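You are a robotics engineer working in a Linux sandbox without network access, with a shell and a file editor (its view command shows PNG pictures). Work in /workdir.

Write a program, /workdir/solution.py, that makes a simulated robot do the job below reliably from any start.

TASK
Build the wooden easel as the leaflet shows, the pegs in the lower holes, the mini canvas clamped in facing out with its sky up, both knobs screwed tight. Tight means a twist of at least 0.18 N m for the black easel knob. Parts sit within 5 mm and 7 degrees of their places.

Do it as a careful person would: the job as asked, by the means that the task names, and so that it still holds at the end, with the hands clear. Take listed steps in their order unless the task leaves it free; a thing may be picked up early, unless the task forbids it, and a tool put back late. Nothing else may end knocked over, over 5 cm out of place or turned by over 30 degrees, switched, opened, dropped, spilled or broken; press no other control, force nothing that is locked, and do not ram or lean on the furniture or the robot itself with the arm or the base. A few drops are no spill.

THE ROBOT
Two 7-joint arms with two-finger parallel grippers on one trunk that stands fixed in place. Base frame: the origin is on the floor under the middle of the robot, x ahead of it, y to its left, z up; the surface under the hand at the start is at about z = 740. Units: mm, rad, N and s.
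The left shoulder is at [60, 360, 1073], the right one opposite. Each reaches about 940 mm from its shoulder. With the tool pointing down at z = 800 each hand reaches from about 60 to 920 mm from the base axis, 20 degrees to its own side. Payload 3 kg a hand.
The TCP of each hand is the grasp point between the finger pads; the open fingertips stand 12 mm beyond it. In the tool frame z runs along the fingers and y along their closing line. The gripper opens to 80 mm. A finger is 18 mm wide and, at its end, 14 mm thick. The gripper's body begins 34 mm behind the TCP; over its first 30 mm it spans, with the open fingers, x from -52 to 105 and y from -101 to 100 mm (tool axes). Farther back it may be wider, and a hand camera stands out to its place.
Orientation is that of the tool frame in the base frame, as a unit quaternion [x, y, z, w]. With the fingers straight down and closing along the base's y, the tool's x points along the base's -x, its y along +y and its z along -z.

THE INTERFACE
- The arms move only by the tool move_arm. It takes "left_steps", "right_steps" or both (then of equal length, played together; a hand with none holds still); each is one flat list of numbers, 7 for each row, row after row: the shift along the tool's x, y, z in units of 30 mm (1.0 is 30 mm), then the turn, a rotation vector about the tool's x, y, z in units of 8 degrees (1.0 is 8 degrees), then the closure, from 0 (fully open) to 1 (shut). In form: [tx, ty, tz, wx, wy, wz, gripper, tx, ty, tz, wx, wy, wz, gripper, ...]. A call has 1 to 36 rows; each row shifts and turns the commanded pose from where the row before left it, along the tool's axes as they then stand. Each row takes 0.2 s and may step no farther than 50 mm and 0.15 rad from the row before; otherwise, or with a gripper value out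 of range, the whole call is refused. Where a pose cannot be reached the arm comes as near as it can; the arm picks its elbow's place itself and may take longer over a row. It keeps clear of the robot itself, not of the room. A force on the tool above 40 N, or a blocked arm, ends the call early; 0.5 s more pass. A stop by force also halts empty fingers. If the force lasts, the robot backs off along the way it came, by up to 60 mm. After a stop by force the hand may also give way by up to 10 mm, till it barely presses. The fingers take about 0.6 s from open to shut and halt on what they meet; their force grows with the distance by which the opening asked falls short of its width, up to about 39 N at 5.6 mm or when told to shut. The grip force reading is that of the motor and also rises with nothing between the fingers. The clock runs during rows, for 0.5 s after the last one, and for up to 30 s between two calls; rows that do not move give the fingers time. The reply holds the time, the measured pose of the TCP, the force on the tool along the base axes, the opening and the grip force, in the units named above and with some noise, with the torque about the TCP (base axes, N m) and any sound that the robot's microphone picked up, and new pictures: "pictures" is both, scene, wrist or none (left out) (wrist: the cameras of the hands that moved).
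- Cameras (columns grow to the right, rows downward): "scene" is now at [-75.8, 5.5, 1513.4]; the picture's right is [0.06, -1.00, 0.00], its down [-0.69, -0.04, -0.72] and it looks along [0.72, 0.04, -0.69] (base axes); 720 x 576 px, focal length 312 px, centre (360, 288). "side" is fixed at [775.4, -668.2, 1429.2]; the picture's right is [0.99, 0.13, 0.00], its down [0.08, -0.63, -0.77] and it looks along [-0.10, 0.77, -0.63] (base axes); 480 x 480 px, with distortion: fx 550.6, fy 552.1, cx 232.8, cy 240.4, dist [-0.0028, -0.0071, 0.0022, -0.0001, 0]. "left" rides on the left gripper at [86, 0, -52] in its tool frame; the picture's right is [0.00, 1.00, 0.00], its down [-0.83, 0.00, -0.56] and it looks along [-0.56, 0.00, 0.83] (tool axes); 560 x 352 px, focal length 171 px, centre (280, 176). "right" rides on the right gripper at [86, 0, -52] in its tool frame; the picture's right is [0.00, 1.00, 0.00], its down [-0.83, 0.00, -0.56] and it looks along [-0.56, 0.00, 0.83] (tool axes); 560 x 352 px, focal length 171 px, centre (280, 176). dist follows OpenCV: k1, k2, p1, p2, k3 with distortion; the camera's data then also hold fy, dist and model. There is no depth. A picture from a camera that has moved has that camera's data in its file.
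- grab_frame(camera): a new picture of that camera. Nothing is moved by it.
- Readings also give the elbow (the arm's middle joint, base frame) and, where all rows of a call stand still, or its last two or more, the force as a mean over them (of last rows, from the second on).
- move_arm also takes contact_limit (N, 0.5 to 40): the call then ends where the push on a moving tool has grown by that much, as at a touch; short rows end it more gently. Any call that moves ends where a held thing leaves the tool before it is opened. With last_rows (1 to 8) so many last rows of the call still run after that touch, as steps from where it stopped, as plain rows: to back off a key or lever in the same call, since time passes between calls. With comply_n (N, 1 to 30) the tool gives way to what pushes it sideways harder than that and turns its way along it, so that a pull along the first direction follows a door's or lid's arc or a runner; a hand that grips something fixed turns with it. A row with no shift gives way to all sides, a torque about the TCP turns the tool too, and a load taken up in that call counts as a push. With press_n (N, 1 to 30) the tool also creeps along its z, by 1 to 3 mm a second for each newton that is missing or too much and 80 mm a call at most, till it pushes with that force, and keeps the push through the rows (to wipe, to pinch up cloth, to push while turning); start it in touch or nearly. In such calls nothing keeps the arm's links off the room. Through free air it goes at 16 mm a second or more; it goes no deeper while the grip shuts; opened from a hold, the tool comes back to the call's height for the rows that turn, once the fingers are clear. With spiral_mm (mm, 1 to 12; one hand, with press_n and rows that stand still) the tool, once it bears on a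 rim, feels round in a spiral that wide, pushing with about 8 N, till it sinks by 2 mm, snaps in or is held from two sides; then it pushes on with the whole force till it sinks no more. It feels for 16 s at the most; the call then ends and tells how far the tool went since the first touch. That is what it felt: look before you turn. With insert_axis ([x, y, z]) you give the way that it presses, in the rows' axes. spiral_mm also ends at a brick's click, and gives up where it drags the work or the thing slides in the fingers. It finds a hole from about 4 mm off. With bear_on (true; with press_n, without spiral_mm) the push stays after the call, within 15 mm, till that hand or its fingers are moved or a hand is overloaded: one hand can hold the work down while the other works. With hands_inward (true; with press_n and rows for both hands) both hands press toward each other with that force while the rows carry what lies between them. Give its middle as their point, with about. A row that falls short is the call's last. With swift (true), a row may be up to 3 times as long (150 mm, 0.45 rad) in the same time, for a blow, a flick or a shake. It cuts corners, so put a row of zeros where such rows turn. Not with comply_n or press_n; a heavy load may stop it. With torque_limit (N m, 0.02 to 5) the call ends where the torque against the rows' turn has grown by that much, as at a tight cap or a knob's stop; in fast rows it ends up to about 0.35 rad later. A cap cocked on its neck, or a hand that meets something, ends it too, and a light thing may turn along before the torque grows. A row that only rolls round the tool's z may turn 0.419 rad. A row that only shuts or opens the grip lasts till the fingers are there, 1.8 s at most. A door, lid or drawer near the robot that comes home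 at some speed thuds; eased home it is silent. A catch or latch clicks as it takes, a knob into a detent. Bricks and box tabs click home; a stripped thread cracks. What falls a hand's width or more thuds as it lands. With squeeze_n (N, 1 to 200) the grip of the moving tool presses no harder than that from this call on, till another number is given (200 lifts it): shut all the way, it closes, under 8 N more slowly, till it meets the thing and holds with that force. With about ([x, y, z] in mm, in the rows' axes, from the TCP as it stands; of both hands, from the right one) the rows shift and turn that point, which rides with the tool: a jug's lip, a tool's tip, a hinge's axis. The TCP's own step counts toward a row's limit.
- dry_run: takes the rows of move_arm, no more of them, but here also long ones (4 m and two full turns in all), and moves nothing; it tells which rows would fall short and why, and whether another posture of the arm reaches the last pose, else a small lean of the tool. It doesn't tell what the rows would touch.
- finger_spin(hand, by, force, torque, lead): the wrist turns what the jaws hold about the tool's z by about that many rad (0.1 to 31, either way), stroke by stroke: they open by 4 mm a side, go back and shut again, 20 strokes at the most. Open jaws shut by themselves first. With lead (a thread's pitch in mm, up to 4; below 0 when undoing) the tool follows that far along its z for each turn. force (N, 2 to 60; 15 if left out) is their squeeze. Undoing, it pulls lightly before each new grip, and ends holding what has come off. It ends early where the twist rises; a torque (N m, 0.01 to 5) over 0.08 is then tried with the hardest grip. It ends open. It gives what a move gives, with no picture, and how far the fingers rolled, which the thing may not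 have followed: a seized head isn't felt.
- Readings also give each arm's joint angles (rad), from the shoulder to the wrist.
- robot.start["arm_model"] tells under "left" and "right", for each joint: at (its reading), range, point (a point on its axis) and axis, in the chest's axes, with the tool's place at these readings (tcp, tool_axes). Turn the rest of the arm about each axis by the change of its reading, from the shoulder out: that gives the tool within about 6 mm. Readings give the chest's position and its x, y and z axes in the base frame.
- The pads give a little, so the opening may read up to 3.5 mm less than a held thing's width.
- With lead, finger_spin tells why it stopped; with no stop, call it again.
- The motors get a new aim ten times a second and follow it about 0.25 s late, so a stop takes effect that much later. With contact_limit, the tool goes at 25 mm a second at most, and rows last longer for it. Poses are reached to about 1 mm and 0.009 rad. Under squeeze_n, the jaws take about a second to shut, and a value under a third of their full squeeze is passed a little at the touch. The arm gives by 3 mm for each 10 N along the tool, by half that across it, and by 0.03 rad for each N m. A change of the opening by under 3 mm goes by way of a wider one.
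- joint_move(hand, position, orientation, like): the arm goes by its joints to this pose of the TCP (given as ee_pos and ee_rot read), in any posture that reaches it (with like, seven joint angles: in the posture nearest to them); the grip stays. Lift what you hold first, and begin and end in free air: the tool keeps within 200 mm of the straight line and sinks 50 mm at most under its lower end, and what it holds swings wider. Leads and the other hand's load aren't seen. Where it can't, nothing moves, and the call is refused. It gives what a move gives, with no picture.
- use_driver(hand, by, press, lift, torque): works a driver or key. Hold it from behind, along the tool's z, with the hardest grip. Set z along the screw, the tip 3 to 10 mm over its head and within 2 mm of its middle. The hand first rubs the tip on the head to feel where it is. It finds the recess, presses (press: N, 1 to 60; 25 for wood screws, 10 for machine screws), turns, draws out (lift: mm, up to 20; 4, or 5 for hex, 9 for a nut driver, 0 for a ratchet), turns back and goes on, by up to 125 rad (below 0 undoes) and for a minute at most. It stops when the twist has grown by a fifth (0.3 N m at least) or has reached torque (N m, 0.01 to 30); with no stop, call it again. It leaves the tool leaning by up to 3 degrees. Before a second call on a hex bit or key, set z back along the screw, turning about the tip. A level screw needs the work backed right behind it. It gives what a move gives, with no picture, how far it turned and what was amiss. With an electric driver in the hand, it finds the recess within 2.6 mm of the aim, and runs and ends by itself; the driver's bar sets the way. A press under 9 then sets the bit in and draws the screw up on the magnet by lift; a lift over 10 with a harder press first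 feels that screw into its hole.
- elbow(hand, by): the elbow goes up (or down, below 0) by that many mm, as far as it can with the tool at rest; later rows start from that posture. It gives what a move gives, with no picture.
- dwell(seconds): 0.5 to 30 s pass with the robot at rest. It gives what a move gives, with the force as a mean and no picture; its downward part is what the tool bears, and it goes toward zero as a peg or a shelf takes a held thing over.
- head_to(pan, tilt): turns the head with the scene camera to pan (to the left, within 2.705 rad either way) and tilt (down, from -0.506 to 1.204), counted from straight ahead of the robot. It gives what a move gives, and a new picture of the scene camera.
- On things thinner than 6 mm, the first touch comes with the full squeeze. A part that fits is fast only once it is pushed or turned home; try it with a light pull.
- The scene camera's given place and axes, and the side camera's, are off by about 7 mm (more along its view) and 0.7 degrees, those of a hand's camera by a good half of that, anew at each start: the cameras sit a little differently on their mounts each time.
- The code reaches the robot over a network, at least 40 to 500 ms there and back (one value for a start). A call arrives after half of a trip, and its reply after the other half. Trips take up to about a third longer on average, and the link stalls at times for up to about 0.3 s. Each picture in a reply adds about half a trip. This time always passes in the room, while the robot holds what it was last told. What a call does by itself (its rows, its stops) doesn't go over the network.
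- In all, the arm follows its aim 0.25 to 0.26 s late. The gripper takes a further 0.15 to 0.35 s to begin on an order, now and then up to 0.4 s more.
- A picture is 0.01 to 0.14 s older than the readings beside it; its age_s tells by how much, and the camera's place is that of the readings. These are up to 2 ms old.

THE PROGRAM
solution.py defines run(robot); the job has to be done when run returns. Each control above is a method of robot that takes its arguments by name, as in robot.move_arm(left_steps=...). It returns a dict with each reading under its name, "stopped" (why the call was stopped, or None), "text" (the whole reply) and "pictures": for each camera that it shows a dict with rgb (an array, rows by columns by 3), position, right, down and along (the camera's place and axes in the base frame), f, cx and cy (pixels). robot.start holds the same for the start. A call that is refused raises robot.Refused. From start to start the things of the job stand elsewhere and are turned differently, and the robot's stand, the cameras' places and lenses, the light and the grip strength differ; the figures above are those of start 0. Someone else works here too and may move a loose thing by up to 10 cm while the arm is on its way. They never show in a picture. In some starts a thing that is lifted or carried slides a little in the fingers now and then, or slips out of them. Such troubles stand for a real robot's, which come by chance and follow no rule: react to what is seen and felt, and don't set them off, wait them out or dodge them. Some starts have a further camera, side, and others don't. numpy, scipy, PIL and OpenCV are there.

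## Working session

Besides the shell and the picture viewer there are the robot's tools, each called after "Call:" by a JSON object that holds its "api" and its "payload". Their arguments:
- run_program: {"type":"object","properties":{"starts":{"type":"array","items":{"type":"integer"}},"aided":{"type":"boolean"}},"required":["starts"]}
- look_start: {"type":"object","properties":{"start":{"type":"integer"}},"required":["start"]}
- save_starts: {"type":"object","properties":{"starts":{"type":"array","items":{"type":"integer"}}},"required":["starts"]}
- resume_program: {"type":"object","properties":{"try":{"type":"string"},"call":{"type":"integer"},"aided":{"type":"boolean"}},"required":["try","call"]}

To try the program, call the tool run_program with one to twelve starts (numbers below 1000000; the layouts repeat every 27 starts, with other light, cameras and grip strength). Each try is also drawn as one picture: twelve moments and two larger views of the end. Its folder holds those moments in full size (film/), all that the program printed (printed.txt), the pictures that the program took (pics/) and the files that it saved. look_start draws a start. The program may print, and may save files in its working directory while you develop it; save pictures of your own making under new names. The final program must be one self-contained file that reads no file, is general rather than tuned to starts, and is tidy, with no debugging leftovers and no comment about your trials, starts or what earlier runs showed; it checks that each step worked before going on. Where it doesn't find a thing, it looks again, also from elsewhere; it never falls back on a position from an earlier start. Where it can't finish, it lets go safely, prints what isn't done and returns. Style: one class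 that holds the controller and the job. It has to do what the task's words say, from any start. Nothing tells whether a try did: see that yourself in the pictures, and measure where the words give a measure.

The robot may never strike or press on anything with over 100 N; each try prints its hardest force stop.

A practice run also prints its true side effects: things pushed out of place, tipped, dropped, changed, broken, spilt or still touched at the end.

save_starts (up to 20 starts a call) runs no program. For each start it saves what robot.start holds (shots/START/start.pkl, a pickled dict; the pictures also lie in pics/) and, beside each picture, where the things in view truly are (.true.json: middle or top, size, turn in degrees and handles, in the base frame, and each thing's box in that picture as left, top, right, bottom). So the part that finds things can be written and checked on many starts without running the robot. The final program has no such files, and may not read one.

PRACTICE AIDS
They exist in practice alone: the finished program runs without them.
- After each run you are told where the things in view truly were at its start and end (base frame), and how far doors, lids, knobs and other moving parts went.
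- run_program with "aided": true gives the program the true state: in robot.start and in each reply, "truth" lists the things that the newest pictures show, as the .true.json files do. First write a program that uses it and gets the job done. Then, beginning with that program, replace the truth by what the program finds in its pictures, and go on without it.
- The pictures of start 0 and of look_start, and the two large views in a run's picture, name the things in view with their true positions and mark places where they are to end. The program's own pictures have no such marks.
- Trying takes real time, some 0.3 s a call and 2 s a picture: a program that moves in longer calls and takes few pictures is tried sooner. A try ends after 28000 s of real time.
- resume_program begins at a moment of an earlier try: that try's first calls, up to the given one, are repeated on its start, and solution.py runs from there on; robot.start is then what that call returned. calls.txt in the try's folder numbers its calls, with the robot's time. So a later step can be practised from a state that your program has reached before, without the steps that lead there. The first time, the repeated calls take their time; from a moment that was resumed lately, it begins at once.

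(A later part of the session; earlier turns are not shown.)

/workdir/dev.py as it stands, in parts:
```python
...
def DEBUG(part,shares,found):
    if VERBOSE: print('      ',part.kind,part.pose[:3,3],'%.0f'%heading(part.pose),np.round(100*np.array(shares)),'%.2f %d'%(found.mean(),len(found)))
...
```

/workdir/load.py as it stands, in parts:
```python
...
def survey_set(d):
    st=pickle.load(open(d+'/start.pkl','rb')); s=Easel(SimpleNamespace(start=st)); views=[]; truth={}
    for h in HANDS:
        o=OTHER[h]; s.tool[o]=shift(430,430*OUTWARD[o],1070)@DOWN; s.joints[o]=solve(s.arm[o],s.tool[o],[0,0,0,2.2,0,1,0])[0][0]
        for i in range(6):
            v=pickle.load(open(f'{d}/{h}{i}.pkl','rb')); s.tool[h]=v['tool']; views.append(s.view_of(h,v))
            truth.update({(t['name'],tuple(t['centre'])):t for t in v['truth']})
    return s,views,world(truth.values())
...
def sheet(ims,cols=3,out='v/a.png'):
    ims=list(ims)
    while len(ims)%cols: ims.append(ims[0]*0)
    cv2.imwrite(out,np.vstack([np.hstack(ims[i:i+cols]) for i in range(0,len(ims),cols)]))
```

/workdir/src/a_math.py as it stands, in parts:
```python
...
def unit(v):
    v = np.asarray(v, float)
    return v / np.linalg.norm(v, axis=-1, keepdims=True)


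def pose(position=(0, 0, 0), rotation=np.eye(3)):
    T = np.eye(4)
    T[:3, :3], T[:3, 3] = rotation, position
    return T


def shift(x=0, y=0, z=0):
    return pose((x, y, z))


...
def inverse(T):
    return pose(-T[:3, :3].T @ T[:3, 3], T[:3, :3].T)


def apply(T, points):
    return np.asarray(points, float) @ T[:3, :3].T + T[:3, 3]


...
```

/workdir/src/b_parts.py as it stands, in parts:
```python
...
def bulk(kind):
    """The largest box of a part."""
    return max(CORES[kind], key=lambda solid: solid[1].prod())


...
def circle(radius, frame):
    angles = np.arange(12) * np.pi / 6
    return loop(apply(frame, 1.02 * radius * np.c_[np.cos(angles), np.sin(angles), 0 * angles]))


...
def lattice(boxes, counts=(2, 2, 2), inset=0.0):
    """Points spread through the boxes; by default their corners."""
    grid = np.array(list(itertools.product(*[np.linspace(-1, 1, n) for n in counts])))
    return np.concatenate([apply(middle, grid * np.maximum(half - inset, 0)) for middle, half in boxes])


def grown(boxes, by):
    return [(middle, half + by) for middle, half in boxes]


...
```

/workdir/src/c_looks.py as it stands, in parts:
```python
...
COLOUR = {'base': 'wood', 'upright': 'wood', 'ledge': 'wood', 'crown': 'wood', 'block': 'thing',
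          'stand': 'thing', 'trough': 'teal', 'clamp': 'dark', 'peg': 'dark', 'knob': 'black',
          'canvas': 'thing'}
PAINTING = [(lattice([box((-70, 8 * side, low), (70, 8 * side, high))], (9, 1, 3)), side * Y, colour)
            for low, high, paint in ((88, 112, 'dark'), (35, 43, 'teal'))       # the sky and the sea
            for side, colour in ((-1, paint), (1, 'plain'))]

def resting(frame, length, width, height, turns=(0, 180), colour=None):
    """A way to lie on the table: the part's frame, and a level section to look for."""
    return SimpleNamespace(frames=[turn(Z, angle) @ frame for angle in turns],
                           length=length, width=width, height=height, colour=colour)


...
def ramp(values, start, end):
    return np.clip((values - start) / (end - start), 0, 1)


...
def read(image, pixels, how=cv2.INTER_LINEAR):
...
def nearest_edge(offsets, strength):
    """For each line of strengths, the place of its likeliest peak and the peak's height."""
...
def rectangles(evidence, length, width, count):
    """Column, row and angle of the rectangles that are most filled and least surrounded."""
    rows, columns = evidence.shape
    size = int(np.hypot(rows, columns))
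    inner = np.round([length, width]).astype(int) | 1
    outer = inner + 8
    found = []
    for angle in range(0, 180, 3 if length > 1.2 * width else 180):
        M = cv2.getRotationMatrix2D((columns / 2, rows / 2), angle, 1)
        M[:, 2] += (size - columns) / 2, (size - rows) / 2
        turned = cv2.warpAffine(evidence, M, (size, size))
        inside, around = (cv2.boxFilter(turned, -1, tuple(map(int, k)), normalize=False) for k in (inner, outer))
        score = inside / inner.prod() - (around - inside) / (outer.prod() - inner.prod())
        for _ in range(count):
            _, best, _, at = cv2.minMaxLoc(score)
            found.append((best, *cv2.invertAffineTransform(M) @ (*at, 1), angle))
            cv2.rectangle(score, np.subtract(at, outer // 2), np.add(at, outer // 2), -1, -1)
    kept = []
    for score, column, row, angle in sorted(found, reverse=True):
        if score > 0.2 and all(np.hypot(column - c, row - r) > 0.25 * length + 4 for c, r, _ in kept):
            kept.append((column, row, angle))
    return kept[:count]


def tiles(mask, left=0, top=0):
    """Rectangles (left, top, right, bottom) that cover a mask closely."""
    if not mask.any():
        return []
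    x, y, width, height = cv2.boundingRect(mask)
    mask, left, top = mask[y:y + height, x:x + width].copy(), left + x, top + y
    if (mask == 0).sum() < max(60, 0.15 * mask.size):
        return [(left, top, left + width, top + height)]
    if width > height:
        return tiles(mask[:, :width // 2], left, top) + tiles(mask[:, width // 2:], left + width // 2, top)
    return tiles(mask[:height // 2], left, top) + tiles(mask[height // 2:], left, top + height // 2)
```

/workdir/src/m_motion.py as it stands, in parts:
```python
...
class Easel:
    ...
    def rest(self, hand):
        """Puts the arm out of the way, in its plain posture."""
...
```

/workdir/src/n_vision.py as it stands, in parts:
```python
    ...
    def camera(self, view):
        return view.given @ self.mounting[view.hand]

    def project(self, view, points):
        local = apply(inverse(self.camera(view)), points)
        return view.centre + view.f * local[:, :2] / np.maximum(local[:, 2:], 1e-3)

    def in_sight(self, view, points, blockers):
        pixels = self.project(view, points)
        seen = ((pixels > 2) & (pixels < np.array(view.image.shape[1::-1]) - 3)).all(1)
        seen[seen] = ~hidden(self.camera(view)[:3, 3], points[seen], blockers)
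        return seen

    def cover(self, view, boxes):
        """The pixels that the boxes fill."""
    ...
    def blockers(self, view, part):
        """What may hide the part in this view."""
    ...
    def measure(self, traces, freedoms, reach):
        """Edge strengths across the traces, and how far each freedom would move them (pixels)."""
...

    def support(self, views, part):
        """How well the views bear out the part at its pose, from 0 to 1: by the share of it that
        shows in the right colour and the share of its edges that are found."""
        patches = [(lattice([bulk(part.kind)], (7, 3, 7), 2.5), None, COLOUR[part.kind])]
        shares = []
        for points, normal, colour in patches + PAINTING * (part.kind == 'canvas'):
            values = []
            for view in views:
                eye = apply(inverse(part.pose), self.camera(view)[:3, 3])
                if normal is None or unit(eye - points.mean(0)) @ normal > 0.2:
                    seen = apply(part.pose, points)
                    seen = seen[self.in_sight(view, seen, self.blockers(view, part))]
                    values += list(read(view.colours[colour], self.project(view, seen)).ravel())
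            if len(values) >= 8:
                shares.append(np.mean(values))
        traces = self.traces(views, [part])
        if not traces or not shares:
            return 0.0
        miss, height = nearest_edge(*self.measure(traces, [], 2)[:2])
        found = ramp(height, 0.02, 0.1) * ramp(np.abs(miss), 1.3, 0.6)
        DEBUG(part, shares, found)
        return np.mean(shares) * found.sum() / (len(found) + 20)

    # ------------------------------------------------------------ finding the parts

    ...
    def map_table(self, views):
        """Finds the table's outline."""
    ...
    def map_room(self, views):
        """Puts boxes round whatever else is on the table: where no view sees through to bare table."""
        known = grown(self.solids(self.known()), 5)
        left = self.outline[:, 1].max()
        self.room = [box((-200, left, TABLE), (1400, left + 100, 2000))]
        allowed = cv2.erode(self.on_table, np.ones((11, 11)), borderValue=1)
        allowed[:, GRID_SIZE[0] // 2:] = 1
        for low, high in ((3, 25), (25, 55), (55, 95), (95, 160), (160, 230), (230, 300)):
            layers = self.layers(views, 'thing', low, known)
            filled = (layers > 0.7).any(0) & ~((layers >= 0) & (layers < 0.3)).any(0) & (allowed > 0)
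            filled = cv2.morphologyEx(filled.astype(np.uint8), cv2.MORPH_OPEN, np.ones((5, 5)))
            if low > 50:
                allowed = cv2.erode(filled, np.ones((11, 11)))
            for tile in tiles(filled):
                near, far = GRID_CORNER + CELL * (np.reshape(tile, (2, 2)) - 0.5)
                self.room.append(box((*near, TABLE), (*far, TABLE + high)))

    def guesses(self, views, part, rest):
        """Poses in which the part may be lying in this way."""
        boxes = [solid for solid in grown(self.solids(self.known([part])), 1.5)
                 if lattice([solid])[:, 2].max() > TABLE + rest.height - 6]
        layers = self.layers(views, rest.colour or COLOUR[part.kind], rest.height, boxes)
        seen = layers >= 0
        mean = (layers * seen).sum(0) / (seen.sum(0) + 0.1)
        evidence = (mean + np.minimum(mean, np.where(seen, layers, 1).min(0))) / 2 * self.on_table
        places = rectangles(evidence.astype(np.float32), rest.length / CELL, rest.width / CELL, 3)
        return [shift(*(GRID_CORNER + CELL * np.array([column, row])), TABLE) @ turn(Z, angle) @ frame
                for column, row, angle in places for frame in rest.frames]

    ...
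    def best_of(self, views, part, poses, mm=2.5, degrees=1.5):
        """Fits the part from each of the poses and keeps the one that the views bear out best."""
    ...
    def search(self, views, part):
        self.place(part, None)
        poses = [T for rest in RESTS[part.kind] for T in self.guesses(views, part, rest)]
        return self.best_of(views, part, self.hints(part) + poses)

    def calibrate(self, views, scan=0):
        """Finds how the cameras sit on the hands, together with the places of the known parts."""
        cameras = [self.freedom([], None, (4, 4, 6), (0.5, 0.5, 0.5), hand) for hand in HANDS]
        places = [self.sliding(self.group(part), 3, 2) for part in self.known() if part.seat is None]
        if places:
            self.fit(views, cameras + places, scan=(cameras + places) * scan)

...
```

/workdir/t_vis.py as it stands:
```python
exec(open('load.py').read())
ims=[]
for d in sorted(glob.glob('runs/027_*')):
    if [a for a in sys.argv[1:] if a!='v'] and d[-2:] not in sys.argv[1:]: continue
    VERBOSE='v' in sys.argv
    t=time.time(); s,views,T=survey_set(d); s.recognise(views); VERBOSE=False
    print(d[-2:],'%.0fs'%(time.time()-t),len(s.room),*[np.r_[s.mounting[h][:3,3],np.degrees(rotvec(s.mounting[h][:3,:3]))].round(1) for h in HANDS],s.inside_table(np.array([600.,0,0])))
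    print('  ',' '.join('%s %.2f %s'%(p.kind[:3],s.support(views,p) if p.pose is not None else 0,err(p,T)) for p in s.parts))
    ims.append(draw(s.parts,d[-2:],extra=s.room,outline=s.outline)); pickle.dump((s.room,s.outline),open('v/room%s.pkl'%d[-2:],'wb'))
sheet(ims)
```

View /workdir/v/a.png

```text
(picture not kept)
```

```bash
cd /workdir && cat > t_ev2.py <<'EOF'
exec(open('load.py').read())
ims=[]
for d,kind in(('50','knob'),('61','peg')):
    s,views,T=survey_set('runs/027_start'+d); s.map_table(views); s.search(views,s.base); s.calibrate(views,2); s.search(views,s.base); s.calibrate(views)
    for p in s.parts[1:6]: s.search(views,p)
    VERBOSE=True
    p=[p for p in s.parts if p.kind==kind][0]
    for t in T:
        if t.kind==kind: print(kind,t.pose[:3,3],s.best_of(views,p,[t.pose]))
    p.pose=None
    for r in RESTS[kind]: print([g[:3,3] for g in s.guesses(views,p,r)])
    VERBOSE=False
    t=max((t for t in T if t.kind==kind),key=lambda t:t.pose[0,3]); c=apply(t.pose,(0,0,38 if kind=='peg' else 15)); row=[];row2=[]
    for v in views:
        u=s.project(v,c[None])[0]
        if s.in_sight(v,c[None],[])[0]:
            row.append(cv2.resize(cv2.getRectSubPix(v.image[...,::-1].astype(np.uint8),(50,50),tuple(u)),None,fx=3,fy=3))
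            m=(255*v.colours[COLOUR[kind]]).astype(np.uint8); m[s.cover(v,grown(v.arms,2.5))>0]=100
            row2.append(cv2.cvtColor(cv2.resize(cv2.getRectSubPix(m,(50,50),tuple(u)),None,fx=3,fy=3),8))
    while len(row)<10: row.append(row[0]*0); row2.append(row[0]*0)
    ims+=row[:10]+row2[:10]
sheet(ims,10)
EOF
python t_ev2.py
```

```text
       knob [ 676.3 -370.4  772. ] -95 [86.] 0.83 256
knob [ 678. -370.  772.] 0.6668172056847617
       knob [ 672.3 -418.4  772. ] -95 [87.] 0.79 247
knob [ 674. -418.  772.] 0.63752443566051
[array([ 587., -559.,  772.]), array([ 997., -665.,  772.]), array([ 619., -559.,  772.])]
[array([ 577., -515.,  740.]), array([ 681., -517.,  740.]), array([ 577., -587.,  740.])]
       peg [ 941.2 -243.7  740. ] -116 [92.] 0.69 287
peg [ 940. -242.  740.] 0.5958521384197635
       peg [ 680.2 -270.3  740. ] 164 [100.] 0.76 290
peg [ 680. -268.  740.] 0.7137132539806494
[array([ 681., -269.,  740.]), array([ 589., -625.,  740.]), array([1087.,  693.,  740.])]
```

View /workdir/v/a.png

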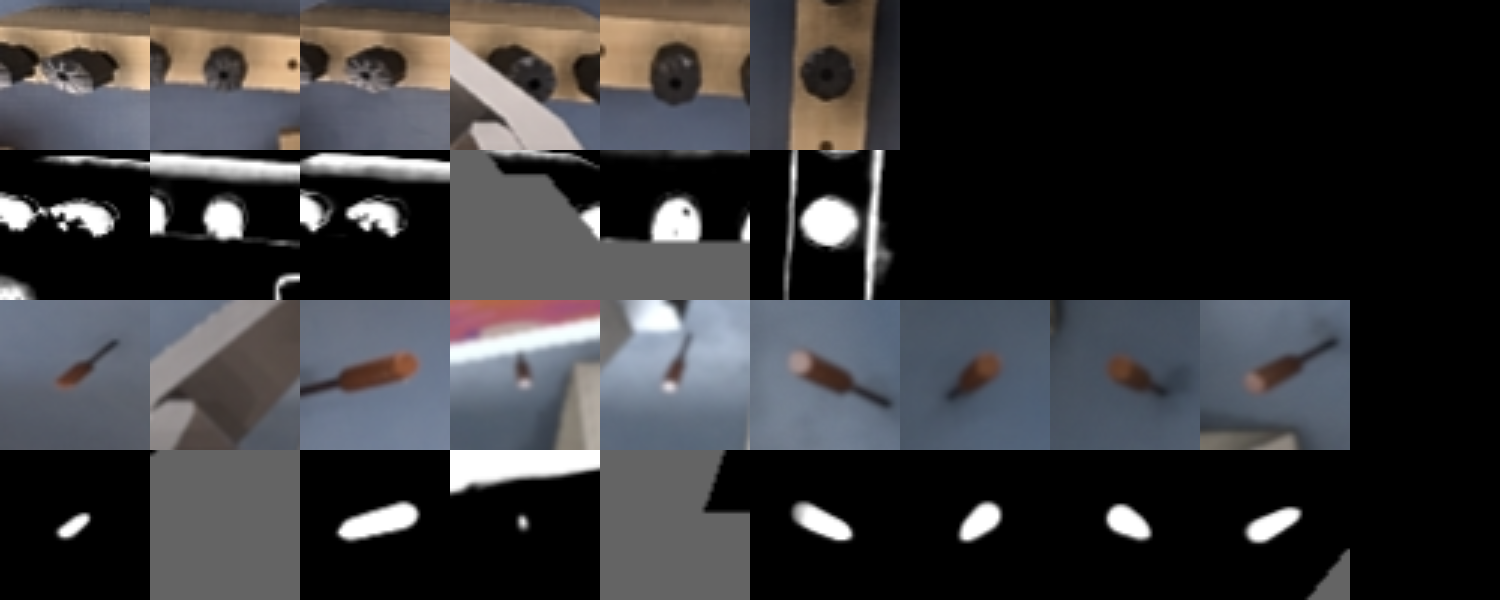

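```bash
cd /workdir && python - <<'EOF'
p='/workdir/src/n_vision.py'; s=open(p).read()
s=s.replace('''        mean = (layers * seen).sum(0) / (seen.sum(0) + 0.1)
        evidence = (mean + np.minimum(mean, np.where(seen, layers, 1).min(0))) / 2 * self.on_table
        places = rectangles(evidence.astype(np.float32), rest.length / CELL, rest.width / CELL, 3)
''','''        evidence = ((layers * seen).sum(0) / (seen.sum(0) + 0.15 * len(views) ** 0.5)) ** 2 * self.on_table
        places = rectangles(evidence.astype(np.float32), rest.length / CELL, rest.width / CELL,
                            3 if rest.length > 60 else 7)
''')
a=s.index("    def support(self"); b=s.index("    # ------------------------------------------------------------ finding the parts")
s=s[:a]+'''    def share(self, views, part, points, colour, facing=None):
        """The share of these points of the part that show the colour; None if hardly any is seen."""
        values = []
        for view in views:
            eye = apply(inverse(part.pose), self.camera(view)[:3, 3])
            if facing is None or unit(eye - points.mean(0)) @ facing > 0.2:
                seen = apply(part.pose, points)
                seen = seen[self.in_sight(view, seen, self.blockers(view, part))]
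                values += list(read(view.colours[colour], self.project(view, seen)).ravel())
        return np.mean(values) if len(values) >= 8 else None

    def support(self, views, part):
        """How well the views bear out the part at its pose, from 0 to 1: by the share of it that
        shows in the right colour and the share of its edges that are found."""
        colour = COLOUR[part.kind]
        patches = [(lattice([bulk(part.kind)], (7, 3, 7), 2.5), colour)] + PAINTING * (part.kind == 'canvas')
        shares = [share for patch in patches if (share := self.share(views, part, *patch)) is not None]
        traces = self.traces(views, [part])
        if not traces or not shares:
            return 0.0
        miss, height = nearest_edge(*self.measure(traces, [], 2)[:2])
        found = ramp(height, 0.02, 0.1) * ramp(np.abs(miss), 1.3, 0.6)
        alone = 1.0
        if part.kind in HALOS and part.seat is None:
            alone = ramp(self.share(views, part, HALOS[part.kind], colour) or 0, 0.7, 0.3)
        DEBUG(part, shares + [alone], found)
        return alone * np.mean(shares) * found.sum() / (len(found) + 20)

'''+s[b:]
s=s.replace('''        allowed[:, GRID_SIZE[0] // 2:] = 1
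''','''        allowed[:, GRID_SIZE[0] // 2:] = 1
        for solid in grown(known, 8):
            cells = (lattice([solid])[:, :2] - GRID_CORNER) / CELL
            cv2.fillConvexPoly(allowed, cv2.convexHull(cells.round().astype(np.int32)), 0)
''')
open(p,'w').write(s)
p='/workdir/src/c_looks.py'; s=open(p).read()
s=s.replace("(9, 1, 3)), side * Y, colour)","(9, 1, 3)), colour, side * Y)")
s=s.replace('''

def resting(''','''
HALOS = {kind: np.array([edge[0] for edge in circle(radius, shift(z=z))])       # free space round small parts
         for kind, radius, z in (('knob', 26, 18), ('peg', 20, 40))}


def resting(''').replace("\n\nHALOS","\nHALOS")
s=s.replace("max(60, 0.15 * mask.size)","max(120, 0.15 * mask.size)").replace("if score > 0.2 and","if score > 0.12 and")
open(p,'w').write(s)
EOF
sed -i 's/print(.   .,. .\.join/XX/' t_vis.py; python t_vis.py 50 61 39 41 | cut -c1-420
```

```text
39 25s 174 [ 4.1 -1.4 -4.7 -0.1 -0.6 -0.4] [-0.1 -0.5 -0.1  0.3 -0.1 -0.1] 85.75275596874023
   bas 0.74 0.5,-0.3/0.6 tro 0.88 0.7,-1.2/0.2 led 0.84 0.5,-0.3/0.3 cla 0.86 0.1,-0.3/0.2 can 0.78 1.7,-0.1/0.0 sta 0.89 1.6,0.0/0.3 kno 0.69 0.7,0.3 kno 0.69 1.1,0.5 blo 0.93 0.8,0.3/0.4 upr 0.80 0.4,-0.1/0.1 upr 0.78 0.3,-0.2/0.1 cro 0.88 -0.3,-1.2/0.4 peg 0.78 1.0,-0.2 peg 0.77 1.1,-0.8
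41 29s 193 [-2.3  2.6  1.3  0.3 -0.1 -0.3] [ 4.9 -3.3 -3.5  0.  -0.2 -0.3] 87.93348397869406
   bas 0.85 0.3,-0.1/0.0 tro 0.93 -0.2,-0.6/0.3 led 0.89 0.2,-0.5/0.4 cla 0.94 0.2,0.1/0.1 can 0.79 1.0,-0.6/0.1 sta 0.87 0.9,-0.8/0.1 kno 0.72 0.2,-0.8 kno 0.72 0.3,-1.2 blo 0.94 -0.0,-1.5/0.0 upr 0.90 -0.3,-0.7/0.1 upr 0.88 -0.8,-0.3/0.2 cro 0.80 -0.9,0.3/0.2 peg 0.80 0.1,-0.8 peg 0.70 0.5,-0.4
50 29s 169 [-0.1  1.   0.3  0.5 -0.1  0. ] [-4.4 -1.  -4.8  0.1 -0.  -0. ] 85.43432484322302
   bas 0.82 -0.5,0.1/0.0 tro 0.90 0.2,0.4/0.2 led 0.90 1.2,-0.0/0.4 cla 0.94 0.6,0.5/0.6 can 0.73 -1.3,-0.8/0.1 sta 0.83 -1.1,-0.7/0.1 kno 0.68 -1.9,-0.2 kno 0.66 -2.1,0.2 blo 0.94 -1.0,-0.2/0.1 upr 0.84 -0.2,0.7/0.2 upr 0.84 0.1,-0.0/0.4 cro 0.91 0.9,-0.7/0.1 peg 0.80 -1.7,-0.6 peg 0.80 -1.1,0.5
61 31s 168 [ 3.3  1.4 -2.1  0.2  0.   0.3] [-1.3  3.2 -2.1  0.1 -0.2  0.1] 90.83630503946985
   bas 0.81 -0.3,-0.3/0.7 tro 0.87 -1.0,0.6/0.1 led 0.88 -0.8,1.0/0.3 cla 0.86 -0.3,1.0/0.2 can 0.66 0.4,-1.2/0.0 sta 0.71 -0.1,-1.1/0.0 kno 0.55 -0.1,-1.4 kno 0.56 -0.8,-2.0 blo 0.86 -0.0,-1.5/0.6 upr 0.71 -0.2,-0.8/0.3 upr 0.84 -0.2,-0.5/0.2 cro 0.85 -0.1,1.2/0.2 peg 0.71 0.3,-2.1 peg 0.61 1.5,-1.5
```

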